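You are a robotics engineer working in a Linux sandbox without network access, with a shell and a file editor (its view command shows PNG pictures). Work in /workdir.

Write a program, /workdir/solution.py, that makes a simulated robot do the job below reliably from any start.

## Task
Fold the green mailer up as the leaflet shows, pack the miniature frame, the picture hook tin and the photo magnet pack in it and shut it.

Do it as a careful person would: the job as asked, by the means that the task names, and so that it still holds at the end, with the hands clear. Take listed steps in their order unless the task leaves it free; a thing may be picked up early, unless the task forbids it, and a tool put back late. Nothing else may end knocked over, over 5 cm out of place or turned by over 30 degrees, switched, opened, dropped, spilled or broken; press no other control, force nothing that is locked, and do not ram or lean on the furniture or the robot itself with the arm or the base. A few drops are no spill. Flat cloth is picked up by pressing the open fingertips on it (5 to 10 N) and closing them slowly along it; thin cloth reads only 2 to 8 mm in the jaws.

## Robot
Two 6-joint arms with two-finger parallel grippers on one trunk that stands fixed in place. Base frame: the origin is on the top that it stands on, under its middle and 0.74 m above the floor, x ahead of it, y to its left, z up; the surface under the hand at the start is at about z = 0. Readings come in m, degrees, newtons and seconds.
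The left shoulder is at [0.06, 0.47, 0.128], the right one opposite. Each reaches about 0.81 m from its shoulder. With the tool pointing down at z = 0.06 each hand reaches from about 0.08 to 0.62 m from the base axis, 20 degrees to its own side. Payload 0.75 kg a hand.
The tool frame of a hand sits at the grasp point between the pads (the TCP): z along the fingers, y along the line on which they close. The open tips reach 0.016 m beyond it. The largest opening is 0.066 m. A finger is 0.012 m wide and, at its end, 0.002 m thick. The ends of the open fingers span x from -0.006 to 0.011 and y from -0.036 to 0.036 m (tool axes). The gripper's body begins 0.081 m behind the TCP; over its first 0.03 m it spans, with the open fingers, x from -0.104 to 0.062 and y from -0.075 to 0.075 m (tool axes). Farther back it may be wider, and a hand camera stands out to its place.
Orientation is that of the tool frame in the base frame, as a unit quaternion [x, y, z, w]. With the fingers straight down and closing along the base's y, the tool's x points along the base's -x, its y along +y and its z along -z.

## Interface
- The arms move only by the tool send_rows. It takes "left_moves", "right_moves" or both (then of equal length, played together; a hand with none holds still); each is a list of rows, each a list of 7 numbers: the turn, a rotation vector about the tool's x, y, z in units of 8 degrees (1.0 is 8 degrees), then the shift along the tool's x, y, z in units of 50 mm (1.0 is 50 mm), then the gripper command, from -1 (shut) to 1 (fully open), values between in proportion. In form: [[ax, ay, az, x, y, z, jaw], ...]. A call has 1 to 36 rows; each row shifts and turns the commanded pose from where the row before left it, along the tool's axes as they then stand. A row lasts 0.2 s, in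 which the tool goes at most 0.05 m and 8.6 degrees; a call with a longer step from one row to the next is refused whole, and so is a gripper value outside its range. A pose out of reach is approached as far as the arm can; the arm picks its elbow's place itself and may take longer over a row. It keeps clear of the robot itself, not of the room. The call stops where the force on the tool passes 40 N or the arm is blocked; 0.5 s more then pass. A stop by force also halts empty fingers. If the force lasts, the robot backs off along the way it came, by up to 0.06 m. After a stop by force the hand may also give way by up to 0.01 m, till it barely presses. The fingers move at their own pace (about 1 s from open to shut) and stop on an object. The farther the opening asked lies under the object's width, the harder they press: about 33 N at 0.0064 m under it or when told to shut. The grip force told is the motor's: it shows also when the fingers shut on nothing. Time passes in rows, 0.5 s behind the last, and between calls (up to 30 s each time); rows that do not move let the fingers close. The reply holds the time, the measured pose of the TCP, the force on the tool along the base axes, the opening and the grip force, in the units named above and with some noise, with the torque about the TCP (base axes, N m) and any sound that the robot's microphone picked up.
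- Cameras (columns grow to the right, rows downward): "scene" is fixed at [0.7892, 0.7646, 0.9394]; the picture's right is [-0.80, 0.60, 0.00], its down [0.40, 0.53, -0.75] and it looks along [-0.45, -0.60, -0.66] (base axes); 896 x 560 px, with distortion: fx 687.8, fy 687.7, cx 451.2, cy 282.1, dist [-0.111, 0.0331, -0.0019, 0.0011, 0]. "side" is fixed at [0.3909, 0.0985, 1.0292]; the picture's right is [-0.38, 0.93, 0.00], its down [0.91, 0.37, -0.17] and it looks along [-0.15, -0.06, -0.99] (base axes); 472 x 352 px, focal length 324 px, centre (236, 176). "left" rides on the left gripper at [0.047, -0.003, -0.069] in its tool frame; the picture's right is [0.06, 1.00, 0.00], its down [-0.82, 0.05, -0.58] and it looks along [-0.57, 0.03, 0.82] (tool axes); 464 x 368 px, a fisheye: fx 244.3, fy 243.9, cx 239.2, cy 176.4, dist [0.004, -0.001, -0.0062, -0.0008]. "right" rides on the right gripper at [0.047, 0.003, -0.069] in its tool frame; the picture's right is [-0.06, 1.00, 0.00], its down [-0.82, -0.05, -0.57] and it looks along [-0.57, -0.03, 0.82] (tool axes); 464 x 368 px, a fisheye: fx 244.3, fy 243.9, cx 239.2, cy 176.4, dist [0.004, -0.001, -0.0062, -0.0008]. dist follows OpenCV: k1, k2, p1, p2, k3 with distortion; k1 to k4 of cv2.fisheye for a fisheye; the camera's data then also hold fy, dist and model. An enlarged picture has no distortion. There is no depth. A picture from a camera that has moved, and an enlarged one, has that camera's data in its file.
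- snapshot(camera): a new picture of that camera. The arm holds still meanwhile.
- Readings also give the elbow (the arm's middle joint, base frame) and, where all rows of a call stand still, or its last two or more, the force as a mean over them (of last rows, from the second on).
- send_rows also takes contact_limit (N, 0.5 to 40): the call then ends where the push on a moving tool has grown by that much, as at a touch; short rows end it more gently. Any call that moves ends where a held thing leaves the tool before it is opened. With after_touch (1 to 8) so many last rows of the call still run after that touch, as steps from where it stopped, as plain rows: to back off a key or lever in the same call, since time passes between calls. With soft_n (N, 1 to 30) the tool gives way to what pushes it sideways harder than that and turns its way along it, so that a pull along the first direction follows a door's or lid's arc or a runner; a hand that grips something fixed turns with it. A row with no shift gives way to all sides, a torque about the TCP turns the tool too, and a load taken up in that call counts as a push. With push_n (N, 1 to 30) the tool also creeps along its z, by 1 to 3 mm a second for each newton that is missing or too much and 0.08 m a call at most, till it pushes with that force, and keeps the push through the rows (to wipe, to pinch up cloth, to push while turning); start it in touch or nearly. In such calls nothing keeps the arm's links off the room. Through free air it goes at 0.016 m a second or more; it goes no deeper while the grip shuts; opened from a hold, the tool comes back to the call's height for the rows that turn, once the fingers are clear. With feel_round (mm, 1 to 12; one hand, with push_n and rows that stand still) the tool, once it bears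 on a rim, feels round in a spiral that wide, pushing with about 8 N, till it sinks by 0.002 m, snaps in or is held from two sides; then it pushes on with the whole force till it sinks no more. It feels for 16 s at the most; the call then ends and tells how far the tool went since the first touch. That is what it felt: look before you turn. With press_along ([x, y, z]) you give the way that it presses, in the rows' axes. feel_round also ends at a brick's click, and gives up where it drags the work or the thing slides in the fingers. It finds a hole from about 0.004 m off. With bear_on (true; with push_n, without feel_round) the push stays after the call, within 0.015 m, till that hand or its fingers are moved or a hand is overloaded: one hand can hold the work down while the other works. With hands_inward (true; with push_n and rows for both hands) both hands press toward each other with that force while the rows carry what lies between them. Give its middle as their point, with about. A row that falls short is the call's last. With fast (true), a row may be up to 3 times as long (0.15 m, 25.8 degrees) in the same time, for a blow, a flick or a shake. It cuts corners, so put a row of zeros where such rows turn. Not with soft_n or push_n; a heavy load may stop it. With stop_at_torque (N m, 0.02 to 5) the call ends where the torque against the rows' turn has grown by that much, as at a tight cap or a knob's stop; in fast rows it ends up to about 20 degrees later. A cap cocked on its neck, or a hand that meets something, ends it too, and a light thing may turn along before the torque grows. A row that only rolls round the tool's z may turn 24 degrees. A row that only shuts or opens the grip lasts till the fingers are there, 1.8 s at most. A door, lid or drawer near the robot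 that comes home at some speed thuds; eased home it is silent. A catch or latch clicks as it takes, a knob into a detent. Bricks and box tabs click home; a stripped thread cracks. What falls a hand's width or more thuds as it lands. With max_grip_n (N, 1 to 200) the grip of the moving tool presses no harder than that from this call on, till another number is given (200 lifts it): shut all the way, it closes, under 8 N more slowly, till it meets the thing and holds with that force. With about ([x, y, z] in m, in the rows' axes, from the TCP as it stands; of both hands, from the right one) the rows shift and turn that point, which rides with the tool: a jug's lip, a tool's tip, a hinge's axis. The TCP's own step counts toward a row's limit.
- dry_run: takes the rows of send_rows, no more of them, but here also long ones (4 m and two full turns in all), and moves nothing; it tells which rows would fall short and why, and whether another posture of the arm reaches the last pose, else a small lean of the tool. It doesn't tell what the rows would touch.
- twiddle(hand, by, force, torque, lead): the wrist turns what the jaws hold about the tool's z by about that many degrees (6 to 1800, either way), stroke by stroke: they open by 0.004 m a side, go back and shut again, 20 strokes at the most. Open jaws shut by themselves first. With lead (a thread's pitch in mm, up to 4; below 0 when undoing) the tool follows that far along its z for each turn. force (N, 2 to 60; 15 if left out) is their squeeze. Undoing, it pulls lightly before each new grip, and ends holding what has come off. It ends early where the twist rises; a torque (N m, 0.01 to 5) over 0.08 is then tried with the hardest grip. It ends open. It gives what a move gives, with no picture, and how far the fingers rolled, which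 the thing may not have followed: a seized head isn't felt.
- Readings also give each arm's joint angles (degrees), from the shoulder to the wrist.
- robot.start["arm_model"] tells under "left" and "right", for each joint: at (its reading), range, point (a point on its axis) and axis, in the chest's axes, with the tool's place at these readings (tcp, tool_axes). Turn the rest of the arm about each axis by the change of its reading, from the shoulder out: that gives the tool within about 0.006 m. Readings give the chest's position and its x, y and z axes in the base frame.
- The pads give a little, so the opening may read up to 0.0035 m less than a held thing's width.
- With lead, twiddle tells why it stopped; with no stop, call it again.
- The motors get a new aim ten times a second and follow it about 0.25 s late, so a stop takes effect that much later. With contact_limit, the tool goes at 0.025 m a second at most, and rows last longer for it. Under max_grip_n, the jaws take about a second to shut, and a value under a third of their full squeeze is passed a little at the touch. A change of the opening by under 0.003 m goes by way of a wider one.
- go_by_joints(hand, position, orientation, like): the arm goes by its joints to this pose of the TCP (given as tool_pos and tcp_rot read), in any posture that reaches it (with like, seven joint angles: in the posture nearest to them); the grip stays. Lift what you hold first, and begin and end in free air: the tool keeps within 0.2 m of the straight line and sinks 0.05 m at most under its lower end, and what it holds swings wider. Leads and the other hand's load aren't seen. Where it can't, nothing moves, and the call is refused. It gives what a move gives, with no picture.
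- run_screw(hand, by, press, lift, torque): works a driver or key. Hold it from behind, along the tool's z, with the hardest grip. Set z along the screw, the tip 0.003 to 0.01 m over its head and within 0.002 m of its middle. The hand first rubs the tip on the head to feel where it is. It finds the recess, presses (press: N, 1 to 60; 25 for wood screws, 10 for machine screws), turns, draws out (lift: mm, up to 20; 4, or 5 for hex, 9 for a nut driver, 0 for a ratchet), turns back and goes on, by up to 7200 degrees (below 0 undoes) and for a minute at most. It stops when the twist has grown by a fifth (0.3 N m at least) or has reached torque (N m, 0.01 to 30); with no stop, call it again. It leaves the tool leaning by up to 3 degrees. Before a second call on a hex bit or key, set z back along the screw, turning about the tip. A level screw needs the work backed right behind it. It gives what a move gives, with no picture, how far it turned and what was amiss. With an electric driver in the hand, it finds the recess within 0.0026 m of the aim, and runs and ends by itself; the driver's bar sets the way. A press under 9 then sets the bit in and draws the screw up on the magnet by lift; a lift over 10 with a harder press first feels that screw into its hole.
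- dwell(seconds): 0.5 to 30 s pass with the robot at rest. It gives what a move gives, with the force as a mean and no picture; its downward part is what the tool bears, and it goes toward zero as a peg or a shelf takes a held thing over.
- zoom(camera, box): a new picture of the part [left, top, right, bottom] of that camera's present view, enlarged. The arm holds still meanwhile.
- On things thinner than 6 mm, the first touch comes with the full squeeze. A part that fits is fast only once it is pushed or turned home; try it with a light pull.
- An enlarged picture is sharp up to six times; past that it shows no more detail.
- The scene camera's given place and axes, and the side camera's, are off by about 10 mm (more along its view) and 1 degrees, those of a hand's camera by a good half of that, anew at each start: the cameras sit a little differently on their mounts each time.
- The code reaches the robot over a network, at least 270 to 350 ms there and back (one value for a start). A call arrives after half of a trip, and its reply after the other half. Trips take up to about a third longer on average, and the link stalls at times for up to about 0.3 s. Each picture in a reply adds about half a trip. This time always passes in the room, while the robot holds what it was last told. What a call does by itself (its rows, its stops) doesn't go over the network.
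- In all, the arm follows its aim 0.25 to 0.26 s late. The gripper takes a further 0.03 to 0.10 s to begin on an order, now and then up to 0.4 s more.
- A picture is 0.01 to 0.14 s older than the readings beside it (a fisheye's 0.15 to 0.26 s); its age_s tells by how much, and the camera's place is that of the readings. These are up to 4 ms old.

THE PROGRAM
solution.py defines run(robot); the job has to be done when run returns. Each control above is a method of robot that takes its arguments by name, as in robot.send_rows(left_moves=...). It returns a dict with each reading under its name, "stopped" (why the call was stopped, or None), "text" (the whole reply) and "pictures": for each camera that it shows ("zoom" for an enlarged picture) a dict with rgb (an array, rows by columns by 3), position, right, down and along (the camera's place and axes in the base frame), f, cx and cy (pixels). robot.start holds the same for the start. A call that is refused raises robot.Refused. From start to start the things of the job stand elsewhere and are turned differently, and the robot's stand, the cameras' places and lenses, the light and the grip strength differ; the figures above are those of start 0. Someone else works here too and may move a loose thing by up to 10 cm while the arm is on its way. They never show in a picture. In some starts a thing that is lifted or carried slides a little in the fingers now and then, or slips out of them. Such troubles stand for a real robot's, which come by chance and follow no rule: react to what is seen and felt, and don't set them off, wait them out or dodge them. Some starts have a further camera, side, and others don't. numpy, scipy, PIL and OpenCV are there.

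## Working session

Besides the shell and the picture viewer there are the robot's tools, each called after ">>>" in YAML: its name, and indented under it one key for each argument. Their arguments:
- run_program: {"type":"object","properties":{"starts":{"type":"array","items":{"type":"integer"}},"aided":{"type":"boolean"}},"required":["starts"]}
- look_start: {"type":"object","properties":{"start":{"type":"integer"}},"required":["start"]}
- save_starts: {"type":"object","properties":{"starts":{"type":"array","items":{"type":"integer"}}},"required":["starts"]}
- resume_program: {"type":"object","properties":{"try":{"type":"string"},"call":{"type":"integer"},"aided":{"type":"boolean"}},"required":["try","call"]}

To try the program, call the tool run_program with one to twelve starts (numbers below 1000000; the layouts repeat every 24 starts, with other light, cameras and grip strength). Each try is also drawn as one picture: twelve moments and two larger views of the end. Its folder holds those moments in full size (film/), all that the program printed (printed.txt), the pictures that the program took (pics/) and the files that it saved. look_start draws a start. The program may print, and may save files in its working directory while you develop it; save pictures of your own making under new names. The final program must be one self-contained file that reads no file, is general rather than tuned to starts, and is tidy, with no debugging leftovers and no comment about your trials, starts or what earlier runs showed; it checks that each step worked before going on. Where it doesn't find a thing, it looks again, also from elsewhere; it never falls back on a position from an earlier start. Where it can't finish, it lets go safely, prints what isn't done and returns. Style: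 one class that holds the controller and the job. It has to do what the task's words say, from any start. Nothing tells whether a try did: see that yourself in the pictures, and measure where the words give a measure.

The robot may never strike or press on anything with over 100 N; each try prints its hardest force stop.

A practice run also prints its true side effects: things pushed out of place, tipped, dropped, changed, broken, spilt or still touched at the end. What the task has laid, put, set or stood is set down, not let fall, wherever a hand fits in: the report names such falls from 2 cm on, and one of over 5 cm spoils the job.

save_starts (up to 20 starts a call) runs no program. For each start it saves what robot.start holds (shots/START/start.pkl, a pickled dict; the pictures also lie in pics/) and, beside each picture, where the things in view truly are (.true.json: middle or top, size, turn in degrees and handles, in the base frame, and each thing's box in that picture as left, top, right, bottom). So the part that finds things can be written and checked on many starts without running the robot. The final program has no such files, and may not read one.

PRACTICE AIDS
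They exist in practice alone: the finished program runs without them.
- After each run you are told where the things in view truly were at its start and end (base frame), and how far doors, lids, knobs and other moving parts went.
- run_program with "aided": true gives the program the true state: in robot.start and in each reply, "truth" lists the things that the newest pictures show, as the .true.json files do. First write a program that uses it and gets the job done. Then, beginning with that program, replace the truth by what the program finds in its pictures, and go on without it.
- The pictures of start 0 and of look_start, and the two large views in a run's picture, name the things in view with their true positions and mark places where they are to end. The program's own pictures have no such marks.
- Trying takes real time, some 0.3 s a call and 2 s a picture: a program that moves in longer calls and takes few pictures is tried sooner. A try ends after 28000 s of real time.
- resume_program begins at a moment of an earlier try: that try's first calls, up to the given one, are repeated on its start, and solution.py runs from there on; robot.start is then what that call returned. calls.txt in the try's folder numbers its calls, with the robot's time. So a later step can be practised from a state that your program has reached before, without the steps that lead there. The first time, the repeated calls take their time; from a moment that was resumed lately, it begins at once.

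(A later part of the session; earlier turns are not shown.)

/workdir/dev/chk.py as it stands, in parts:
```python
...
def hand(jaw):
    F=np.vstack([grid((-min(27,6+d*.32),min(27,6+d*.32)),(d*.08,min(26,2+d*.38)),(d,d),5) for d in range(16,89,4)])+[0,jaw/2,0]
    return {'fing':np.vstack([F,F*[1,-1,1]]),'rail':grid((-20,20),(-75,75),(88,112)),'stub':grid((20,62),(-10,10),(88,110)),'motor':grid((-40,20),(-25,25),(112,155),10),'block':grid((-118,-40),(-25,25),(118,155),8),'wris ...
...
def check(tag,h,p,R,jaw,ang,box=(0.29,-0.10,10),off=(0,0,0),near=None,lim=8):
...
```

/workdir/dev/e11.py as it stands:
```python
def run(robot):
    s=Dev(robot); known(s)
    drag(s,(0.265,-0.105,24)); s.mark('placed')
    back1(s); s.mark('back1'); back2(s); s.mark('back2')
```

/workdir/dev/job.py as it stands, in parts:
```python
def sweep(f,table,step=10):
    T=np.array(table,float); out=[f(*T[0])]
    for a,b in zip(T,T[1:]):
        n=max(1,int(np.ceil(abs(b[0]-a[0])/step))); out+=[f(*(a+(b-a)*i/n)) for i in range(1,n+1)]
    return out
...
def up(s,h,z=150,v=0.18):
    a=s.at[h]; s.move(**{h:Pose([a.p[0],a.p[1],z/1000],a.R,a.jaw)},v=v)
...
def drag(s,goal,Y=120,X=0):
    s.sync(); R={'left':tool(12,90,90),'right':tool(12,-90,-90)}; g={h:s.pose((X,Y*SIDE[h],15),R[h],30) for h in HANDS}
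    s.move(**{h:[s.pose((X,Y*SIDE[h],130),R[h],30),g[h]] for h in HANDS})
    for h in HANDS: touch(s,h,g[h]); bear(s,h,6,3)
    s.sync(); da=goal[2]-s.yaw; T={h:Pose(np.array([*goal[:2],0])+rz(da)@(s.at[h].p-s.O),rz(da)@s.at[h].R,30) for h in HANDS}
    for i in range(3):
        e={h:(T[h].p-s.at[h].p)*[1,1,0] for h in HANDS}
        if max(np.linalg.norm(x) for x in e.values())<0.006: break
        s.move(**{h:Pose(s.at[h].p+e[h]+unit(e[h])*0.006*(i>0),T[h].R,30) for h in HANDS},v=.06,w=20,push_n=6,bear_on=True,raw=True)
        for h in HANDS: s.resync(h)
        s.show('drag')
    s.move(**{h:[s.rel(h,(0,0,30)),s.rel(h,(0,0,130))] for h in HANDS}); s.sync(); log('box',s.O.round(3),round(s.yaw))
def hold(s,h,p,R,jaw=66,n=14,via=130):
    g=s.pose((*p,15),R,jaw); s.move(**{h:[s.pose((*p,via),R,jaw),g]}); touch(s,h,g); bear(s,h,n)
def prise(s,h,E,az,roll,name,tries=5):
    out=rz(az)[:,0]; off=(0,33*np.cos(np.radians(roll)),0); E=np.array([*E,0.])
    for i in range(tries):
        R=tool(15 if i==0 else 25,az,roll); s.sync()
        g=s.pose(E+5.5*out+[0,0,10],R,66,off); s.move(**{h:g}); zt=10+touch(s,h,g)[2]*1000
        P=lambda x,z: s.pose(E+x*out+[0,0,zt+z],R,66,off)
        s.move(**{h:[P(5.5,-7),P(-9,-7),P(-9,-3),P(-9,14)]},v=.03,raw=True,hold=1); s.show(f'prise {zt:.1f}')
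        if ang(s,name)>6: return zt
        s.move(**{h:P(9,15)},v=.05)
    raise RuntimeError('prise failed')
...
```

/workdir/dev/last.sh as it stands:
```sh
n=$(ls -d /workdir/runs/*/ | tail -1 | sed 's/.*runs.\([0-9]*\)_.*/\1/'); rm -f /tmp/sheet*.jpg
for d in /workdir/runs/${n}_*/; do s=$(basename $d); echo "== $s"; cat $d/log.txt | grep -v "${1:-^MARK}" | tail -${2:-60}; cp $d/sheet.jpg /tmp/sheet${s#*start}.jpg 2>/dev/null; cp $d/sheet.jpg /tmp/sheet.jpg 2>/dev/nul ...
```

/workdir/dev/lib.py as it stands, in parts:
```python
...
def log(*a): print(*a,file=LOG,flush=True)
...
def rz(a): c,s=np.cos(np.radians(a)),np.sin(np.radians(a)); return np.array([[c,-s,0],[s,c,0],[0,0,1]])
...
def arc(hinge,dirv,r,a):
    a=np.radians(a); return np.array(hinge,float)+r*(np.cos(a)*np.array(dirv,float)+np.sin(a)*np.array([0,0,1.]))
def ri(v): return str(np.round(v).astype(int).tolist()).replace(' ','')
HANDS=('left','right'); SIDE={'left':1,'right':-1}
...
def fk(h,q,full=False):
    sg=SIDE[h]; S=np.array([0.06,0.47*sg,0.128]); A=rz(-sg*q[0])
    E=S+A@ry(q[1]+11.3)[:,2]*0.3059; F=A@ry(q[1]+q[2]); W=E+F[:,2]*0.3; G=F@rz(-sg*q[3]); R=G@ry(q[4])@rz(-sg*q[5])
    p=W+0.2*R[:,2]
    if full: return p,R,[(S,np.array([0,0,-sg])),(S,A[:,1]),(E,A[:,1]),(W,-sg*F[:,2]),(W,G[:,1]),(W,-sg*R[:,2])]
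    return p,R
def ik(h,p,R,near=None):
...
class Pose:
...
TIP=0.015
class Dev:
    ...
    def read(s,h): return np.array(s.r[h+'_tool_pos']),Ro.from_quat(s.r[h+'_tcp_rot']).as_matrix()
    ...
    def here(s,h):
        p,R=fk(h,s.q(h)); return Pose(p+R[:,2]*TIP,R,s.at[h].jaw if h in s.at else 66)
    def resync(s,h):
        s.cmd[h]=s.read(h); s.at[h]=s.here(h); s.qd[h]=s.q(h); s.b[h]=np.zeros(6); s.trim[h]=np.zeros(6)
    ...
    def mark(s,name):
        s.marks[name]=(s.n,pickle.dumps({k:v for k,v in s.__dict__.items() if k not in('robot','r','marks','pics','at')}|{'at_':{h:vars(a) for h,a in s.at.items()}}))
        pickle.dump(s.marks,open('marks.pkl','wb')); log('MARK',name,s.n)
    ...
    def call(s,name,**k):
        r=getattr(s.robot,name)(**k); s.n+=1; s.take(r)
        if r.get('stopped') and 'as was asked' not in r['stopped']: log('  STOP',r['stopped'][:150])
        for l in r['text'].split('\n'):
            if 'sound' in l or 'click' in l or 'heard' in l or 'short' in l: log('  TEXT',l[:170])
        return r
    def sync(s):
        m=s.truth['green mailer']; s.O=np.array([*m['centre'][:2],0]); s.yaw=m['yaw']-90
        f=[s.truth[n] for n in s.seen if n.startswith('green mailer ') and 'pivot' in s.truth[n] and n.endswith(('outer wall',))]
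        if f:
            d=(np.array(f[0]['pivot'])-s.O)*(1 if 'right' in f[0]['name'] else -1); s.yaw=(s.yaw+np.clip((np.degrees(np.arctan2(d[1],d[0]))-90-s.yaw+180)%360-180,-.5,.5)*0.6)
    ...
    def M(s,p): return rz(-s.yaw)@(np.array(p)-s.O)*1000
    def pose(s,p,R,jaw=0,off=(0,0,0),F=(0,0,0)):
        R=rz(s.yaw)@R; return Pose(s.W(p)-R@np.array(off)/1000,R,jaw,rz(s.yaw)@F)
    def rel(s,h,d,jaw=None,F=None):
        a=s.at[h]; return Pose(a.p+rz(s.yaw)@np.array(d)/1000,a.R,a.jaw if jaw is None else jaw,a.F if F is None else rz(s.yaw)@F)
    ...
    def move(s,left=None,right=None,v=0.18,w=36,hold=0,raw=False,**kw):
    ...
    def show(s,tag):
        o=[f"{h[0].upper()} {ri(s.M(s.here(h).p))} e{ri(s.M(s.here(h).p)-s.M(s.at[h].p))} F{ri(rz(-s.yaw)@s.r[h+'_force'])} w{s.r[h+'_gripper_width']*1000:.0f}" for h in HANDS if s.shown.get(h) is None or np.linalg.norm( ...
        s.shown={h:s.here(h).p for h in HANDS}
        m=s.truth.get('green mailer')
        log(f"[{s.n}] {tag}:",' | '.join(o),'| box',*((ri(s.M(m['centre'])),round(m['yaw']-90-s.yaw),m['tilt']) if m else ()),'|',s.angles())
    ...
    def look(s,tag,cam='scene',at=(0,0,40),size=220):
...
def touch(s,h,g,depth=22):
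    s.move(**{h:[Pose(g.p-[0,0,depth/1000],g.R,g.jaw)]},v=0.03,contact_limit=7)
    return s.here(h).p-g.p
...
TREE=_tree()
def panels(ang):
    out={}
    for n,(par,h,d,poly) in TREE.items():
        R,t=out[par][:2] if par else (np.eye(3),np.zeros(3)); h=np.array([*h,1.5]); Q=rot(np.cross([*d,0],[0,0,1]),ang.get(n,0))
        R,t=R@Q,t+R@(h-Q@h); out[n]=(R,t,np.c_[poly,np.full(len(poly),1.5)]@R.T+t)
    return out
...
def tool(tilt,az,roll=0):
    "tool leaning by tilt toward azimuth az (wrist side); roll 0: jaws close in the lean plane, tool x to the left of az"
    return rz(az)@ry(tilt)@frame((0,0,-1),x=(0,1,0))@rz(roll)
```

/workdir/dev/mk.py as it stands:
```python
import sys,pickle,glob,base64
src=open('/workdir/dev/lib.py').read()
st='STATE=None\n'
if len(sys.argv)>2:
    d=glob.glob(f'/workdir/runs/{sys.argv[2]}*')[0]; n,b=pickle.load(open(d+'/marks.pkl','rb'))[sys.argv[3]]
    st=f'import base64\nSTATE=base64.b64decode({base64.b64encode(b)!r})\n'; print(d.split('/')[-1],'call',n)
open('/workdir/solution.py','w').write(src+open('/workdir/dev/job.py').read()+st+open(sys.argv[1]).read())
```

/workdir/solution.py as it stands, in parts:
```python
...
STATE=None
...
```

```bash
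cd /workdir; cat > dev/plan.py <<'E'
exec(open('/workdir/dev/chk.py').read())
from scipy.ndimage import distance_transform_edt as edt
from matplotlib_free import *
E
cat > dev/plan.py <<'E'
exec(open('/workdir/dev/chk.py').read())
from scipy.ndimage import distance_transform_edt as edt
G0=np.array([-320,-340,-8.]); GS=4.; GN=(160,170,80)
def field(ang,skip=()):
    V=np.ones(GN,bool); pan=panels(ang)
    for n,(R,t,_) in pan.items():
        if n in skip: continue
        poly=np.array(TREE[n][3]); m=np.zeros((400,400),np.uint8); cv2.fillPoly(m,[np.round(poly/2+200).astype(np.int32)],1); y,x=np.nonzero(m)
        I=np.round((np.c_[x*2-400,y*2-400,x*0+1.5]@R.T+t-G0)/GS).astype(int); I=I[((I>=0)&(I<GN)).all(1)]; V[tuple(I.T)]=False
    return edt(V).astype(np.float32)*GS
def plan(h,stages,box,tilts=range(0,81,8),azs=range(-180,180,12),rolls=range(-180,180,15),q0=None,margin=10,dmin=24,rmin=0.19,q5min=22,branches=(0,1),off=None):
    "stages: (tag,p,jaw,offy,ang[,filter])"
    O=np.array([*box[:2],0]); Z=rz(box[2]); A=[(t,a,r) for t in tilts for a in azs for r in rolls if t or a==azs[0]]; Rs=np.array([tool(*a) for a in A]); S=[]
    for st in stages:
        tag,p,jaw,oy,ang=st[:5]; D=field(ang); HP=np.vstack(list(hand(jaw).values())); HP=HP[HP[:,2]<-dmin]; HP=HP[np.random.RandomState(0).rand(len(HP))<0.45]; c=[]
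        for a,R in zip(A,Rs):
            if len(st)>5 and not st[5](*a): continue
            tip=np.array(p)-R[:,1]*oy; Rw=Z@R; pw=Z@tip/1000+O; Wc=pw-Rw[:,2]*0.215-[0.06,0.47*SIDE[h],0]; r=np.hypot(*Wc[:2])
            if r<0.165 or r>0.56 or tip[2]-abs(R[2,1])*jaw/2<min(0,p[2])-1: continue
            P=HP@R.T+tip
            if P[:,2].min()<3: continue
            q=ik(h,pw-Rw[:,2]*TIP,Rw)
            if q is None: continue
            d=D[tuple(np.clip(np.round((P-G0)/GS).astype(int),0,np.array(GN)-1).T)]; Wp=P@Z.T/1000+O
            cost=(np.clip(1-d/margin,0,1)**2).sum()*0.5+max(0,12-P[:,2].min())*0.5+max(0,rmin-r)*300+max(0,r-0.53)*200+max(0,q5min-abs(q[4]))*0.5+max(0,0.07-np.hypot(Wp[:,0],Wp[:,1]).min())*500
            for b in branches:
                qq=q if b==0 else (q*[1,1,1,1,-1,1]+[0,0,0,180,0,180]+180)%360-180
                m=min((qq-LO).min(),(HI-qq).min())
                if m>6: c.append((cost+max(0,20-m)*0.15,a,qq,tip))
        c.sort(key=lambda x:x[0]); S.append(c[:1500]); 
        if not c: print('none at',tag); return
    cum=np.array([x[0]+(0 if q0 is None else (abs(x[2]-q0).max()/60)**2) for x in S[0]]); back=[]
    for a,b in zip(S,S[1:]):
        qa=np.array([x[2] for x in a],np.float32); qb=np.array([x[2] for x in b],np.float32); T=cum[:,None]+(((qa[:,None]-qb[None])/25)**2).sum(-1)
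        back.append(T.argmin(0)); cum=T.min(0)+[x[0] for x in b]
    i=cum.argmin(); path=[i]; print('total',round(cum[i],1))
    for bk in back[::-1]: i=bk[i]; path.append(i)
    for st,c,i in zip(stages,S,path[::-1]):
        x=c[i]; check(f'{st[0]} {x[1]} c{x[0]:.0f}',h,x[3],tool(*x[1]),st[2],st[4],box,near=x[2],lim=3)
E
cat > /tmp/c1.py <<'E'
exec(open('/workdir/dev/plan.py').read())
S=[]
for th,r,Y in((8,52,-86),(25,56,-78),(45,58,-75),(65,58,-72),(85,58,-70),(105,58,-70),(125,58,-65),(145,58,-60),(168,58,-60)):
    S.append((th,arc((-56.5,Y,1.5),(-1,0,0),r,th)+arc((0,0,0),(-1,0,0),4,th-90),0,0,{'back':th,'bear-':45 if th<10 else 25 if th<100 else 5}))
plan('right',S,(0.27,-0.10,24),azs=range(-180,0,10),q0=np.array([41,-2,138,22,41,3.]))
E
time python3 /tmp/c1.py
```

```text
total 15.1
8 (16, -10, -105) c0 r0.33 [52,10,123,11,61,17] fing-bear-:3
25 (24, -10, -105) c0 r0.36 [51,13,116,15,71,14]
45 (32, -20, -105) c0 r0.38 [46,15,112,21,79,18]
65 (40, -20, -105) c0 r0.41 [43,21,104,24,89,16] fing-lid:2 fing-wing-:2
85 (48, -30, -105) c1 r0.43 [38,25,100,31,93,20] fing-back:-1 fing-lid:-1 fing-wing-:-1
105 (24, -140, 135) c1 r0.26 [53,-7,134,9,30,27] fing-lid:1 fing-wing-:1
125 (24, -140, 135) c0 r0.28 [52,-3,131,10,29,25]
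145 (24, -140, 135) c0 r0.30 [51,1,129,11,27,23]
168 (24, -140, 135) c0 r0.31 [50,6,128,14,24,20]
real	0m18.654s
user	0m16.065s
sys	0m1.429s
```

```bash
cd /workdir; python3 - <<'E'
s=open('dev/plan.py').read()
s=s.replace("def plan(",'''def crosses(a,b,pan):
    for n,(R,t,_) in pan.items():
        la,lb=(a-t)@R,(b-t)@R
        if (la[2]-1.5)*(lb[2]-1.5)<0:
            x=la+(lb-la)*(1.5-la[2])/(lb[2]-la[2])
            if cv2.pointPolygonTest(np.array(TREE[n][3],np.float32),(float(x[0]),float(x[1])),True)>-1: return True
def plan(''')
s=s.replace("D=field(ang);","D=field(ang); pan={k:v for k,v in panels(ang).items() if v[2][:,2].max()>2};")
s=s.replace("            q=ik(h,pw","            if any(crosses(tip+g*R[:,1]*jaw/2,tip+g*R[:,1]*jaw/2-R[:,2]*150,pan) for g in((1,-1) if jaw else (1,))): continue\n            q=ik(h,pw")
open('dev/plan.py','w').write(s)
E
sed -i "s/'bear-':45 if/'bear-':52 if/" /tmp/c1.py; python3 /tmp/c1.py
```

```text
none at 8
```

```bash
cd /workdir; sed -i "s/(8,52,-86),(25,56,-78),(45,58,-75),(65,58,-72),(85,58,-70),(105,58,-70)/(14,52,-86),(28,56,-82),(45,58,-80),(65,58,-78),(85,58,-76),(105,58,-74)/; s/(-1,0,0),4,th-90/(-1,0,0),6,th-90/" /tmp/c1.py; python3 /tmp/c1.py
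```

```text
none at 14
```

```bash
cd /workdir; sed -i "s/52 if th<10 else/52 if th<20 else 40 if th<35 else/" /tmp/c1.py; python3 /tmp/c1.py
```

```text
total 90.5
14 (48, -110, 60) c18 r0.18 [29,0,156,-88,-42,2] fing-back:1 fing-bear-:-1 rail-wing-:2
28 (56, -100, 90) c22 r0.20 [23,6,152,-97,-56,27] fing-back:-0 fing-bear-:-1 fing-wing-:-1 rail-wing-:-1
45 (72, -90, 105) c27 r0.24 [16,19,144,-103,-75,32] fing-back:1 fing-bear-:-1 fing-wing-:-1
65 (80, -110, 105) c9 r0.19 [16,21,155,-78,-79,20] fing-back:0 fing-bear-:-1 fing-wing-:1 stub-table:5
85 (80, -110, 105) c1 r0.20 [18,19,152,-78,-78,24] fing-back:-0 fing-bear-:-0 fing-wing-:3
105 (64, -120, 90) c0 r0.20 [27,2,153,-71,-53,26]
125 (48, -120, 60) c0 r0.24 [36,-2,143,-94,-34,28]
145 (40, -120, 45) c0 r0.27 [40,2,136,-111,-29,32]
168 (32, -120, 30) c0 r0.30 [42,6,130,-130,-27,36]
```

```bash
cd /workdir; python3 - <<'E'
s=open('dev/job.py').read()
a=s.index('def prise')
s=s[:a]+'''def branch(s,h,g,sign):
    q=ik(h,g.p-g.R[:,2]*TIP,g.R)
    if sign<0: q=(q*[1,1,1,1,-1,1]+[0,0,0,180,0,180]+180)%360-180
    p,R=fk(h,q-s.dq[h]); s.call('go_by_joints',hand=h,position=p.tolist(),orientation=Ro.from_matrix(R).as_quat().tolist(),like=np.insert(q,2,0).tolist()); s.resync(h); log('branch',ri(q),ri(s.q(h)))
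def prise(s,h,E,az,roll,name,L,top=32,tries=5):
    out=rz(az)[:,0]; off=(0,33*np.cos(np.radians(roll)),0); E=np.array([*E,0.])
    for i in range(tries):
        R=tool(15 if i==0 else 25,az,roll); s.sync()
        g=s.pose(E+5.5*out+[0,0,10],R,66,off); s.move(**{h:g}); zt=10+touch(s,h,g)[2]*1000
        P=lambda x,z: s.pose(E+x*out+[0,0,zt+z],R,66,off)
        s.move(**{h:[P(5.5,-7),P(-9,-7),P(-9,-3),P(-9,12)]},v=.03,raw=True,hold=1); s.show(f'prise {zt:.1f}')
        if ang(s,name)>5:
            s.move(**{h:[P((L-9)*np.cos(np.radians(a))-L,(L-4)*np.sin(np.radians(a))) for a in np.arange(top,15,-8)[::-1]]},v=.05,raw=True,hold=1); s.show('lift')
            if ang(s,name)>20: return zt
        s.move(**{h:P(9,18)},v=.05)
    raise RuntimeError('prise failed')
def back1(s):
    s.move(right=s.pose((-60,-200,200),tool(15,-90,180),66)); branch(s,'right',s.pose((-60,-200,200),tool(15,-90,0),66),-1)
    s.move(right=s.pose((-92,-150,60),tool(15,-90,0),66,(0,33,0)))
    hold(s,'left',(-10,160),tool(22,65,-90),66,14,80)
    zt=prise(s,'right',(-92,-143.8),-90,0,'bear-',53.8)
    s.move(right=[s.pose((-92,-150,25),tool(30,-90,0),66,(0,33,0)),s.pose((-100,-165,20),tool(40,-90,30),66,(0,33,0))],v=.1)
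    s.move(right=[s.pose((-100,-165,20),tool(48,-90,80),0)]*3); s.show('rest'); s.mark('eared'); return zt
def back2(s):
    g=s.pose((-100,-155,12),tool(52,-90,90),0); s.move(right=g); zt=12+touch(s,'right',g)[2]*1000; log('zt',zt); s.sync()
    f=lambda th,r,Y,t,az,ro,z=0: s.pose(arc((-56.5,Y,1.5),(-1,0,0),r,th)+arc((0,0,0),(-1,0,0),4,th-90)+[0,0,z+zt],tool(t,az,ro),0)
    s.move(right=[f(0,44,-150,52,-90,90,5),f(0,48,-125,52,-90,90,7),f(3,52,-105,52,-92,85,8),f(10,54,-86,52,-95,80,2)],v=.05,raw=True); s.show('under'); s.look('under',at=(-90,-90,30),size=130)
    T=[(10,54,-86,52,-95,80),(28,56,-80,57,-98,90),(45,58,-76,70,-95,100),(65,58,-74,77,-108,105),(85,58,-72,77,-110,100),(105,58,-70,64,-120,90),(125,58,-65,48,-120,60),(145,58,-60,40,-120,45),(168,58,-60,32,-120,30)]
    for i,j in((0,2),(2,4),(4,6),(6,8)):
        s.move(right=sweep(f,T[i:j+1]),v=.08,hold=1); s.show(f'{T[j][0]}'); s.look(f'{T[j][0]}',at=(-30,-20,60),size=220)
    s.move(right=sweep(f,T[:2:-1])+[f(65,58,-175,70,-100,100)],v=.15); s.show('out'); s.look('rest',at=(-50,0,90),size=220)
'''
s=s.replace("""    s.sync(); da=goal[2]-s.yaw; T={h:Pose(np.array([*goal[:2],0])+rz(da)@(s.at[h].p-s.O),rz(da)@s.at[h].R,30) for h in HANDS}
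    for i in range(3):
""","""    for i in range(4):
        s.sync(); da=goal[2]-s.yaw; T={h:Pose(np.array([*goal[:2],0])+rz(da)@(s.at[h].p-s.O),rz(da)@s.at[h].R,30) for h in HANDS}
""")
open('dev/job.py','w').write(s)
E
sed -i 's/(0.265,-0.105,24)/(0.27,-0.10,24)/' dev/e11.py; python3 dev/mk.py dev/e11.py
```

```text
(no output)
```

>>> run_program:
  starts: [2]
  aided: true

```text
start 2: the program crashed; ended at 72 s after 37 calls; force stops 3, the hardest at 45 N; side effects: gift mailer right side is still touched; picture: runs/025_start2/film.png
truly, at the start (base frame, m): green mailer middle [0.241, -0.077, 0.002], turned 94.0 degrees; miniature frame middle [0.311, 0.467, 0.013], turned -179.0 degrees; green mailer inside top [0.237, -0.077, 0.003], turned 94.0 degrees; picture hook tin middle [0.312, 0.382, 0.013], turned -179.0 degrees; photo magnet pack middle [0.313, 0.297, 0.013], turned -179.0 degrees; green mailer left inner wall middle [0.257, -0.282, 0.002], turned to 0.0 degrees (shut 90.0, open 0.0); gift tray middle [0.312, 0.382, 0.006], turned -179.0 degrees; green mailer left wall top middle [0.254, -0.244, 0.002], turned to 0.0 degrees (shut 90.0, open 0.0); green mailer left front ear middle [0.34, -0.185, 0.002], turned to -0.0 degrees (shut 90.0, open 0.0); green mailer left outer wall middle [0.251, -0.206, 0.002], turned to -0.0 degrees (shut 90.0, open 0.0); green mailer left back ear middle [0.159, -0.199, 0.002], turned to 0.0 degrees (shut 90.0, open 0.0)
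truly, at the end (base frame, m): green mailer middle [0.27, -0.1, 0.002], turned 112.0 degrees; miniature frame middle [0.311, 0.467, 0.013], turned -179.0 degrees; green mailer inside top [0.266, -0.101, 0.003], turned 112.0 degrees; picture hook tin middle [0.312, 0.382, 0.013], turned -179.0 degrees; photo magnet pack middle [0.313, 0.297, 0.013], turned -179.0 degrees; green mailer right wall top middle [0.208, 0.057, 0.002], turned to 0.7 degrees (shut 90.0, open 0.0); green mailer right outer wall middle [0.222, 0.02, 0.002], turned to -0.0 degrees (shut 90.0, open 0.0); green mailer left back ear middle [0.228, -0.24, 0.003], turned to 3.1 degrees (shut 90.0, open 0.0); green mailer right inner wall middle [0.194, 0.092, 0.002], turned to 0.2 degrees (shut 90.0, open 0.0); green mailer right back ear middle [0.143, -0.026, 0.002], turned to 1.3 degrees (shut 90.0, open 0.0); green mailer left outer wall middle [0.317, -0.219, 0.002], turned to 0.1 degrees (shut 90.0, open 0.0); green mailer left lid wing middle [0.14, -0.267, 0.002], turned to 0.0 degrees (shut 90.0, open 0.0); green mailer left wall top middle [0.332, -0.256, 0.002], turned to 0.1 degrees (shut 90.0, open 0.0); green mailer right front ear middle [0.312, 0.041, 0.002], turned to 1.3 degrees (shut 90.0, open 0.0); green mailer left inner wall middle [0.346, -0.291, 0.002], turned to -0.2 degrees (shut 90.0, open 0.0); green mailer back wall middle [0.184, -0.133, 0.002], turned to -0.0 degrees (shut 90.0, open 0.0)
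truly, parts that move: green mailer left inner wall turns from 90 (shut) to 0 (open) degrees: 0 at the start, -0.2 to 0 on the way, -0.2 at the end; green mailer left wall top turns from 90 (shut) to 0 (open) degrees: 0 at the start, 0 to 0.2 on the way, 0.1 at the end; green mailer left front ear turns from 90 (shut) to 0 (open) degrees: -0 at the start, -0 to 0.1 on the way, 0.1 at the end; green mailer left outer wall turns from 90 (shut) to 0 (open) degrees: -0 at the start, -0 to 0.2 on the way, 0.1 at the end; green mailer left back ear turns from 90 (shut) to 0 (open) degrees: 0 at the start, 0 to 15.3 on the way, 3.1 at the end; green mailer right outer wall turns from 90 (shut) to 0 (open) degrees: -0 at the start, -0 to 1.7 on the way, -0 at the end; green mailer right wall top turns from 90 (shut) to 0 (open) degrees: 0 at the start, -0.1 to 0.7 on the way, 0.7 at the end; green mailer right inner wall turns from 90 (shut) to 0 (open) degrees: 0 at the start, 0 to 0.2 on the way, 0.2 at the end
Traceback (most recent call last):
  File "solution.py", line 241, in run
    back1(s); s.mark('back1'); back2(s); s.mark('back2')
    ~~~~~^^^
  File "solution.py", line 226, in back1
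    zt=prise(s,'right',(-92,-143.8),-90,0,'bear-',53.8)
  File "solution.py", line 221, in prise
    raise RuntimeError('prise failed')
RuntimeError: prise failed
```

```bash
cd /workdir; bash dev/last.sh
```

```text
== 025_start2
[6] drag: L [-5,89,9] e[0,0,0] F[0,9,5] w30 | R [56,-128,4] e[0,0,0] F[-9,-2,8] w30 | box [22,-12,2] 11 0 | 
[7] drag: L [-28,81,9] e[0,0,0] F[1,10,3] w30 | R [37,-133,4] e[0,0,0] F[-9,-1,9] w30 | box [7,-12,2] 6 0 | 
[8] drag: L [-42,89,10] e[0,0,0] F[1,9,1] w30 | R [21,-127,5] e[0,0,0] F[0,2,3] w30 | box [-1,-4,2] 2 0 | 
box [ 0.275 -0.102  0.   ] 24
branch [23,-14,109,-165,-86,-3] [23,-14,110,-165,-85,-3]
[18] prise 1.8: L [-14,158,7] e[0,0,0] F[1,4,16] w66 | R [-95,-110,18] e[-3,-7,-5] F[1,-5,-7] w66 | box [-2,0,2] -1 0 | bear-=9
[19] lift: R [-97,-96,34] e[-5,0,-3] F[0,0,-7] w66 | box [-2,0,2] -1 0 | bear-=2
  STOP stopped in row 6 (right hand): the force on the tool passed its limit at 44 N (the readings are from after the stop); the commanded pose is now the me
[23] prise 2.2: R [-92,-118,16] e[0,0,0] F[-3,-2,5] w66 | box [0,0,2] 0 0 | bear-=2
[27] prise 2.4: R [-97,-105,25] e[-5,0,-4] F[0,-2,-7] w66 | box [-2,5,2] -1 0 | bear-=9
[28] lift: R [-96,-100,38] e[-4,-2,-4] F[0,-3,-7] w66 | box [-2,9,6] -1 2 | bear-=15 bear+=1 fear+=1 outer+=2
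  STOP stopped in row 6 (right hand): the force on the tool passed its limit at 45 N (the readings are from after the stop); the commanded pose is now the me
[32] prise 2.1: R [-92,-116,16] e[0,0,0] F[-3,-1,3] w66 | box [0,0,2] 0 0 | bear-=3 bear+=1 fear+=1
  STOP stopped in row 6 (right hand): the force on the tool passed its limit at 43 N (the readings are from after the stop); the commanded pose is now the me
[36] prise 2.1: R [-91,-117,16] e[0,0,0] F[-3,0,3] w66 | box [0,0,2] 0 0 | bear-=3 bear+=1 fear+=1
```

```bash
cd /workdir; cat > dev/e12.py <<'E'
def run(robot):
    s=Dev(robot,STATE); h='right'
    s.move(right=s.pose((-60,-200,200),tool(15,-90,180),66)); branch(s,'right',s.pose((-60,-200,200),tool(15,-90,0),66),-1)
    s.move(right=s.pose((-92,-150,60),tool(15,-90,0),66,(0,33,0)))
    hold(s,'left',(-20,20),tool(35,60,-90),30,14); s.mark('held')
    off=(0,33,0); L=53.8; A=lambda:ang(s,'bear-')
    def P(x,z,t,F=(0,0,0)): return s.pose((-92,-143.8-x,z),tool(t,-90,0),66,off,F)
    def reset():
        s.sync(); g=P(-6,30,15); s.move(right=[P(8,30,15),g]); touch(s,h,g,40); s.move(right=P(-6,14,15)); s.sync()
    def down(x,t):
        s.sync(); g=P(x,10,t); s.move(right=[P(x,16,t),g]); return 10+touch(s,h,g)[2]*1000
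    def ff(t,N,Z,v):
        zt=down(4,t); s.move(right=[P(4,zt,t,(0,0,-Z)),P(0,zt,t,(0,Z,-Z)),P(-2,zt,t,(0,N,-Z))],v=.02,raw=True); o=f'{A():.1f} Fz{s.r["right_force"][2]:.0f}'
        s.move(right=[P(-2,zt,t,(0,N,0))]+[P((L-2)*np.cos(np.radians(a))-L,zt+L*np.sin(np.radians(a)),t,(0,N,-0.01)) for a in(15,32)],v=v,raw=True); o+=f' up{A():.0f}'
        s.move(right=P(10,30,t),v=.1); return o+f' left {A():.1f}'
    def pn(t,n,d,v):
        zt=down(4,t); s.move(right=P(-d,zt,t),v=.012,raw=True,push_n=n,press_along=(s.cmd[h][1].T@[0,0,-1]).tolist()); a=s.here(h)
        o=f'{A():.1f} Fz{s.r["right_force"][2]:.0f} y{s.M(a.p+a.R@np.array(off)/1000)[1]+143.8:.1f}'
        s.move(right=[P((L-d)*np.cos(np.radians(a))-L,zt+L*np.sin(np.radians(a)),t) for a in(15,32)],v=v,raw=True); o+=f' up{A():.0f}'; s.resync(h)
        s.move(right=P(10,30,t),v=.1); return o+f' left {A():.1f}'
    for f,*a in((ff,15,6,5,.1),(pn,15,3,8,.1),(ff,30,6,5,.1),(pn,30,3,8,.1),(ff,15,10,5,.04)):
        for i in range(3):
            log(f.__name__,a,f(*a))
            if A()>6: break
        if A()<6: log('  B',pn(55,2,14,.1))
        reset(); s.show('reset')
E
python3 dev/mk.py dev/e12.py 025 placed
```

```text
025_start2 call 9
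```

>>> resume_program:
  try: "025_start2"
  call: 9
  aided: true

```text
start 2: the program ran to its end; ended at 105 s after 51 calls; force stops 0; side effects: gift mailer is still touched; gift mailer left back ear is still touched; picture: runs/026_start2/film.png
truly, at the start (base frame, m): green mailer middle [0.241, -0.077, 0.002], turned 94.0 degrees; miniature frame middle [0.311, 0.467, 0.013], turned -179.0 degrees; green mailer inside top [0.237, -0.077, 0.003], turned 94.0 degrees; picture hook tin middle [0.312, 0.382, 0.013], turned -179.0 degrees; photo magnet pack middle [0.313, 0.297, 0.013], turned -179.0 degrees; green mailer left inner wall middle [0.257, -0.282, 0.002], turned to 0.0 degrees (shut 90.0, open 0.0); gift tray middle [0.312, 0.382, 0.006], turned -179.0 degrees; green mailer left wall top middle [0.254, -0.244, 0.002], turned to 0.0 degrees (shut 90.0, open 0.0); green mailer left front ear middle [0.34, -0.185, 0.002], turned to -0.0 degrees (shut 90.0, open 0.0); green mailer left outer wall middle [0.251, -0.206, 0.002], turned to -0.0 degrees (shut 90.0, open 0.0); green mailer left back ear middle [0.159, -0.199, 0.002], turned to 0.0 degrees (shut 90.0, open 0.0)
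truly, at the end (base frame, m): green mailer middle [0.276, -0.099, 0.002], turned 107.0 degrees; miniature frame middle [0.311, 0.467, 0.013], turned -179.0 degrees; green mailer inside top [0.273, -0.1, 0.003], turned 107.0 degrees; picture hook tin middle [0.312, 0.382, 0.013], turned -179.0 degrees; photo magnet pack middle [0.313, 0.297, 0.013], turned -179.0 degrees; green mailer left back ear middle [0.222, -0.233, 0.013], turned to 28.3 degrees (shut 90.0, open 0.0); green mailer back wall middle [0.188, -0.126, 0.002], turned to 0.0 degrees (shut 90.0, open 0.0); green mailer left outer wall middle [0.314, -0.223, 0.002], turned to 0.3 degrees (shut 90.0, open 0.0); green mailer left lid wing middle [0.134, -0.256, 0.002], turned to 0.2 degrees (shut 90.0, open 0.0); green mailer left wall top middle [0.325, -0.26, 0.002], turned to -0.0 degrees (shut 90.0, open 0.0); green mailer front wall middle [0.364, -0.073, 0.002], turned to 0.2 degrees (shut 90.0, open 0.0); green mailer right outer wall middle [0.239, 0.024, 0.002], turned to 0.1 degrees (shut 90.0, open 0.0); green mailer right back ear middle [0.156, -0.015, 0.002], turned to 0.3 degrees (shut 90.0, open 0.0); green mailer left inner wall middle [0.336, -0.296, 0.002], turned to -0.1 degrees (shut 90.0, open 0.0); green mailer lid middle [0.102, -0.152, 0.002], turned to 0.0 degrees (shut 90.0, open 0.0); green mailer right front ear middle [0.33, 0.037, 0.002], turned to 0.1 degrees (shut 90.0, open 0.0)
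truly, parts that move: green mailer left inner wall turns from 90 (shut) to 0 (open) degrees: 0 at the start, -0.1 to 0 on the way, -0.1 at the end; green mailer left wall top turns from 90 (shut) to 0 (open) degrees: 0 at the start, 0 to 0.2 on the way, -0 at the end; green mailer left front ear turns from 90 (shut) to 0 (open) degrees: -0 at the start, -0 to 0.1 on the way, 0.1 at the end; green mailer left outer wall turns from 90 (shut) to 0 (open) degrees: -0 at the start, -0 to 0.3 on the way, 0.3 at the end; green mailer left back ear turns from 90 (shut) to 0 (open) degrees: 0 at the start, 0 to 65.6 on the way, 28.3 at the end; green mailer right outer wall turns from 90 (shut) to 0 (open) degrees: -0 at the start, -0 to 0.3 on the way, 0.1 at the end; green mailer right wall top turns from 90 (shut) to 0 (open) degrees: 0 at the start, 0 to 0.2 on the way, -0 at the end; green mailer right inner wall turns from 90 (shut) to 0 (open) degrees: 0 at the start, 0 to 0 on the way, -0 at the end
```

```bash
cd /workdir; bash dev/last.sh
```

```text
== 026_start2
branch [23,-14,109,-165,-86,-3] [23,-14,110,-165,-85,-3]
ff [15, 6, 5, 0.1] 0.4 Fz2 up1 left 1.4
ff [15, 6, 5, 0.1] 1.4 Fz5 up50 left 22.3
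[28] reset: L [-25,9,9] e[0,0,0] F[1,7,14] w30 | R [-94,-105,24] e[-2,1,1] F[0,0,-6] w66 | box [0,0,2] 0 0 | bear-=10
pn [15, 3, 8, 0.1] 10.9 Fz4 y3.0 up41 left 15.9
[36] reset:  | box [0,0,2] 0 0 | bear-=10
ff [30, 6, 5, 0.1] 18.2 Fz1 up54 left 23.9
[44] reset: R [-92,-104,24] e[0,2,1] F[-1,0,-6] w66 | box [0,0,2] 0 0 | bear-=11
pn [30, 3, 8, 0.1] 10.8 Fz17 y4.5 up35 left 16.9
[52] reset: R [-94,-105,24] e[-2,1,1] F[0,1,-5] w66 | box [0,0,2] 0 0 | bear-=10
ff [15, 10, 5, 0.04] 30.1 Fz1 up66 left 30.5
[60] reset: R [-91,-105,26] e[1,0,4] F[3,0,3] w66 | box [0,0,2] 0 0 | bear-=27
```

```bash
cd /workdir
python3 - <<'E'
s=open('dev/job.py').read()
a=s.index('def prise'); b=s.index('def back2')
s=s[:a]+'''def prise(s,h,E,az,roll,name,L,top=22,tries=5,N=6):
    out=rz(az)[:,0]; off=(0,33*np.cos(np.radians(roll)),0); E=np.array([*E,0.])
    for i in range(tries):
        R=tool(15 if i==0 else 22,az,roll); s.sync()
        P=lambda x,z,n=0,d=0: s.pose(E+x*out+[0,0,z],R,66,off,-n*out-[0,0,d])
        g=P(4.5,10); s.move(**{h:[P(4.5,18),g]}); zt=10+touch(s,h,g)[2]*1000
        s.move(**{h:[P(4.5,zt,0,5),P(0,zt,5,5),P(-2,zt,N,5)]},v=.02,raw=True)
        s.move(**{h:[P(-2,zt,N,0)]+[P((L-2)*np.cos(np.radians(a))-L,zt+L*np.sin(np.radians(a)),N*(1-a/top*.6)) for a in(top/2,top)]},v=.1,raw=True); s.show(f'prise {zt:.1f}')
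        if ang(s,name)>10: s.at[h].F*=0; return zt
        s.move(**{h:P(9,22)},v=.1)
    raise RuntimeError('prise failed')
def back1(s):
    s.move(right=s.pose((-60,-200,200),tool(15,-90,180),66)); branch(s,'right',s.pose((-60,-200,200),tool(15,-90,0),66),-1)
    s.move(right=s.pose((-92,-150,60),tool(15,-90,0),66,(0,33,0)))
    hold(s,'left',(40,50),tool(42,45,0),0,14)
    zt=prise(s,'right',(-92,-143.8),-90,0,'bear-',53.8)
    s.move(right=[s.pose((-92,-150,20),tool(30,-90,0),66,(0,33,0)),s.pose((-100,-165,20),tool(40,-90,30),66,(0,33,0))],v=.1)
    s.move(right=[s.pose((-100,-165,20),tool(48,-90,80),0)]*3); s.show('rest'); s.mark('eared'); return zt
'''+s[b:]
s=s.replace("""s.look(f'{T[j][0]}',at=(-30,-20,60),size=220)
""","""s.look(f'{T[j][0]}',at=(-30,-20,60),size=220)
        if j==6: s.move(left=[s.rel('left',(10,10,20)),s.rel('left',(70,140,70))]); s.show('holder off')
""")
open('dev/job.py','w').write(s)
E
cat > dev/e11.py <<'E'
def run(robot):
    s=Dev(robot,STATE)
    back1(s); back2(s); s.mark('back2')
E
python3 dev/mk.py dev/e11.py 025 placed
```

```text
025_start2 call 9
```

>>> resume_program:
  try: "025_start2"
  call: 9
  aided: true

```text
start 2: the program ran to its end; ended at 94 s after 42 calls; force stops 0; side effects: none; picture: runs/027_start2/film.png
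truly, at the start (base frame, m): green mailer middle [0.241, -0.077, 0.002], turned 94.0 degrees; miniature frame middle [0.311, 0.467, 0.013], turned -179.0 degrees; green mailer inside top [0.237, -0.077, 0.003], turned 94.0 degrees; picture hook tin middle [0.312, 0.382, 0.013], turned -179.0 degrees; photo magnet pack middle [0.313, 0.297, 0.013], turned -179.0 degrees; green mailer left inner wall middle [0.257, -0.282, 0.002], turned to 0.0 degrees (shut 90.0, open 0.0); gift tray middle [0.312, 0.382, 0.006], turned -179.0 degrees; green mailer left wall top middle [0.254, -0.244, 0.002], turned to 0.0 degrees (shut 90.0, open 0.0); green mailer left front ear middle [0.34, -0.185, 0.002], turned to -0.0 degrees (shut 90.0, open 0.0); green mailer left outer wall middle [0.251, -0.206, 0.002], turned to -0.0 degrees (shut 90.0, open 0.0); green mailer left back ear middle [0.159, -0.199, 0.002], turned to 0.0 degrees (shut 90.0, open 0.0)
truly, at the end (base frame, m): green mailer middle [0.261, -0.09, 0.002], turned 92.0 degrees; miniature frame middle [0.311, 0.467, 0.013], turned -179.0 degrees; green mailer inside top [0.257, -0.09, 0.003], turned 92.0 degrees; picture hook tin middle [0.312, 0.382, 0.013], turned -179.0 degrees; photo magnet pack middle [0.313, 0.297, 0.013], turned -179.0 degrees; green mailer left inner wall middle [0.27, -0.296, 0.002], turned to -0.1 degrees (shut 90.0, open 0.0); green mailer left wall top middle [0.268, -0.258, 0.002], turned to 0.1 degrees (shut 90.0, open 0.0); green mailer right front ear middle [0.347, 0.029, 0.002], turned to 0.1 degrees (shut 90.0, open 0.0); green mailer left back ear middle [0.175, -0.209, 0.003], turned to 3.8 degrees (shut 90.0, open 0.0); green mailer left outer wall middle [0.267, -0.219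, 0.002], turned to 0.0 degrees (shut 90.0, open 0.0); green mailer right inner wall middle [0.253, 0.116, 0.002], turned to -0.0 degrees (shut 90.0, open 0.0); green mailer right wall top middle [0.254, 0.078, 0.002], turned to 0.2 degrees (shut 90.0, open 0.0); green mailer right outer wall middle [0.256, 0.039, 0.002], turned to 0.1 degrees (shut 90.0, open 0.0); green mailer left lid wing middle [0.084, -0.206, 0.002], turned to 0.2 degrees (shut 90.0, open 0.0); green mailer left front ear middle [0.357, -0.201, 0.002], turned to 0.3 degrees (shut 90.0, open 0.0); green mailer front wall middle [0.353, -0.086, 0.002], turned to 0.2 degrees (shut 90.0, open 0.0)
truly, parts that move: green mailer left inner wall turns from 90 (shut) to 0 (open) degrees: 0 at the start, -0.1 to 0 on the way, -0.1 at the end; green mailer left wall top turns from 90 (shut) to 0 (open) degrees: 0 at the start, 0 to 0.2 on the way, 0.1 at the end; green mailer left front ear turns from 90 (shut) to 0 (open) degrees: -0 at the start, -0 to 0.3 on the way, 0.3 at the end; green mailer left outer wall turns from 90 (shut) to 0 (open) degrees: -0 at the start, -0 to 0.3 on the way, 0 at the end; green mailer left back ear turns from 90 (shut) to 0 (open) degrees: 0 at the start, 0 to 21.2 on the way, 3.8 at the end; green mailer right back ear turns from 90 (shut) to 0 (open) degrees: 0 at the start, 0 to 0.1 on the way, 0.1 at the end; green mailer right outer wall turns from 90 (shut) to 0 (open) degrees: 0 at the start, 0 to 0.1 on the way, 0.1 at the end; green mailer right wall top turns from 90 (shut) to 0 (open) degrees: 0.2 at the start, 0.2 to 0.2 on the way, 0.2 at the end
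```

```bash
cd /workdir; bash dev/last.sh
```

```text
== 027_start2
branch [23,-14,109,-165,-86,-3] [23,-14,110,-165,-85,-3]
[19] prise 1.7: L [39,47,8] e[0,0,0] F[0,7,15] w0 | R [-96,-96,29] e[-4,10,-1] F[0,0,-6] w66 | box [-3,3,2] -4 0 | 
[24] prise 1.8: L [37,46,8] e[-2,0,0] F[-1,8,16] w0 | R [-97,-101,33] e[-5,7,-1] F[1,0,-6] w66 | box [-6,3,2] -5 0 | 
[29] prise 1.7: R [-96,-102,33] e[-4,6,-1] F[1,0,-6] w66 | box [-3,3,2] -4 0 | bear-=1
[34] prise 1.3: L [41,47,8] e[2,1,0] F[-1,5,15] w0 | R [-97,-104,32] e[-5,4,-2] F[-1,-1,-7] w66 | box [0,3,2] -3 0 | bear-=21
  TEXT right hand out of reach, approached as far as the arm can: row 7 (row 7: the arm would meet the robot's body; short by 0.003 m and 4.0 degrees)
[36] rest: R [-96,-158,26] e[4,7,6] F[3,-1,2] w0 | box [0,2,2] -3 0 | bear-=4
zt 9.072445815481808
[39] under: L [45,49,8] e[6,2,0] F[-1,7,15] w0 | R [-111,-88,16] e[0,-2,-2] F[2,0,-6] w0 | box [3,7,2] -5 0 | bear-=4
[41] 45: R [-96,-76,50] e[4,0,1] F[-4,0,5] w0 | box [3,7,2] -5 0 | bear-=4
[43] 85: R [-63,-74,68] e[2,-2,0] F[-2,-1,-9] w0 | box [3,7,2] -5 0 | bear-=4
[45] 125: R [-25,-67,60] e[1,-2,-1] F[-5,-4,0] w0 | box [3,7,2] -5 0 | bear-=4
[47] holder off: L [109,189,69] e[0,2,-9] F[7,-5,-3] w0 | box [1,10,2] -5 0 | bear-=4
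[48] 168: R [-2,-61,25] e[-1,-1,-1] F[-5,-4,1] w0 | box [1,10,2] -5 0 | bear-=4
[50] out: R [-80,-175,65] e[5,0,4] F[0,2,-7] w0 | box [1,10,2] -5 0 | bear-=4
```

```bash
cd /workdir; python3 - <<'E'
s=open('dev/job.py').read()
s=s.replace("top=22,tries","top=35,tries").replace("    hold(s,'left',(40,50),tool(42,45,0),0,14)\n","    hold(s,'left',(-88,30),tool(25,45,0),0,14)\n")
s=s.replace("s.show('rest'); s.mark('eared'); return zt","s.show('rest'); s.mark('eared')\n    up(s,'left',30); hold(s,'left',(40,40),tool(42,45,0),0,12,30)")
s=s.replace("if ang(s,name)>10","if ang(s,name)>22")
open('dev/job.py','w').write(s)
E
python3 dev/mk.py dev/e11.py 025 placed
```

```text
025_start2 call 9
```

>>> resume_program:
  try: "025_start2"
  call: 9
  aided: true

```text
start 2: the program ran to its end; ended at 87 s after 36 calls; force stops 0; side effects: none; picture: runs/028_start2/film.png
truly, at the start (base frame, m): green mailer middle [0.241, -0.077, 0.002], turned 94.0 degrees; miniature frame middle [0.311, 0.467, 0.013], turned -179.0 degrees; green mailer inside top [0.237, -0.077, 0.003], turned 94.0 degrees; picture hook tin middle [0.312, 0.382, 0.013], turned -179.0 degrees; photo magnet pack middle [0.313, 0.297, 0.013], turned -179.0 degrees; green mailer left inner wall middle [0.257, -0.282, 0.002], turned to 0.0 degrees (shut 90.0, open 0.0); gift tray middle [0.312, 0.382, 0.006], turned -179.0 degrees; green mailer left wall top middle [0.254, -0.244, 0.002], turned to 0.0 degrees (shut 90.0, open 0.0); green mailer left front ear middle [0.34, -0.185, 0.002], turned to -0.0 degrees (shut 90.0, open 0.0); green mailer left outer wall middle [0.251, -0.206, 0.002], turned to -0.0 degrees (shut 90.0, open 0.0); green mailer left back ear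 middle [0.159, -0.199, 0.002], turned to 0.0 degrees (shut 90.0, open 0.0)
truly, at the end (base frame, m): green mailer middle [0.278, -0.098, 0.002], turned 106.0 degrees; miniature frame middle [0.311, 0.467, 0.013], turned -179.0 degrees; green mailer inside top [0.274, -0.1, 0.003], turned 106.0 degrees; picture hook tin middle [0.312, 0.382, 0.013], turned -179.0 degrees; photo magnet pack middle [0.313, 0.297, 0.013], turned -179.0 degrees; green mailer left inner wall middle [0.336, -0.296, 0.002], turned to -0.1 degrees (shut 90.0, open 0.0); green mailer left wall top middle [0.326, -0.259, 0.002], turned to 0.2 degrees (shut 90.0, open 0.0); green mailer right front ear middle [0.332, 0.038, 0.002], turned to 0.1 degrees (shut 90.0, open 0.0); green mailer left back ear middle [0.222, -0.228, 0.019], turned to 43.3 degrees (shut 90.0, open 0.0); green mailer right inner wall middle [0.22, 0.099, 0.002], turned to -0.0 degrees (shut 90.0, open 0.0); green mailer right wall top middle [0.231, 0.063, 0.002], turned to 0.2 degrees (shut 90.0, open 0.0); green mailer left outer wall middle [0.315, -0.222, 0.002], turned to 0.0 degrees (shut 90.0, open 0.0); green mailer right outer wall middle [0.242, 0.025, 0.002], turned to -0.0 degrees (shut 90.0, open 0.0); green mailer left lid wing middle [0.134, -0.254, 0.002], turned to 0.2 degrees (shut 90.0, open 0.0); green mailer left front ear middle [0.398, -0.183, 0.002], turned to 0.2 degrees (shut 90.0, open 0.0); green mailer front wall middle [0.366, -0.072, 0.002], turned to 0.1 degrees (shut 90.0, open 0.0)
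truly, parts that move: green mailer left inner wall turns from 90 (shut) to 0 (open) degrees: 0 at the start, -0.1 to 0 on the way, -0.1 at the end; green mailer left wall top turns from 90 (shut) to 0 (open) degrees: 0 at the start, 0 to 0.2 on the way, 0.2 at the end; green mailer left front ear turns from 90 (shut) to 0 (open) degrees: -0 at the start, -0 to 0.2 on the way, 0.2 at the end; green mailer left outer wall turns from 90 (shut) to 0 (open) degrees: -0 at the start, -0 to 0.1 on the way, 0 at the end; green mailer left back ear turns from 90 (shut) to 0 (open) degrees: 0 at the start, 0 to 81.9 on the way, 43.3 at the end; green mailer right back ear turns from 90 (shut) to 0 (open) degrees: 0 at the start, 0 to 0.1 on the way, 0.1 at the end; green mailer right outer wall turns from 90 (shut) to 0 (open) degrees: 0 at the start, 0 to 0.1 on the way, -0 at the end; green mailer right wall top turns from 90 (shut) to 0 (open) degrees: 0.2 at the start, 0.2 to 0.2 on the way, 0.2 at the end
```

```bash
cd /workdir; bash dev/last.sh
```

```text
== 028_start2
branch [23,-14,109,-165,-86,-3] [23,-14,110,-165,-85,-3]
[19] prise 1.7: L [-93,26,8] e[-1,0,0] F[1,4,15] w0 | R [-98,-90,40] e[-6,10,-1] F[0,0,-6] w66 | box [0,2,2] 0 0 | bear-=2
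[24] prise 2.0: R [-96,-95,45] e[-4,7,-1] F[1,-1,-6] w66 | box [-1,1,2] 0 0 | bear-=45
[26] rest: R [-99,-162,23] e[1,3,3] F[0,1,2] w0 | box [-1,1,2] 0 0 | bear-=19
zt 9.197069455112345
[33] under: L [57,39,8] e[11,0,0] F[2,5,12] w0 | R [-104,-88,21] e[6,-2,3] F[4,-1,0] w0 | box [9,9,2] -8 0 | bear-=54
[35] 45: R [-97,-77,50] e[4,-1,1] F[-6,0,3] w0 | box [8,10,2] -8 0 | bear-=82
[37] 85: R [-61,-73,69] e[4,-1,1] F[-1,-2,-7] w0 | box [8,10,2] -8 0 | bear-=43
[39] 125: R [-26,-66,61] e[1,-1,1] F[0,-2,-5] w0 | box [8,10,2] -8 0 | bear-=43
[41] holder off: L [116,181,70] e[-1,1,-8] F[5,-8,-4] w0 | box [7,13,2] -8 0 | bear-=43
[42] 168: R [0,-61,27] e[1,-1,1] F[-5,-3,2] w0 | box [7,13,2] -8 0 | bear-=43
[44] out: R [-82,-175,66] e[3,0,4] F[-3,3,2] w0 | box [7,13,2] -8 0 | bear-=43
```

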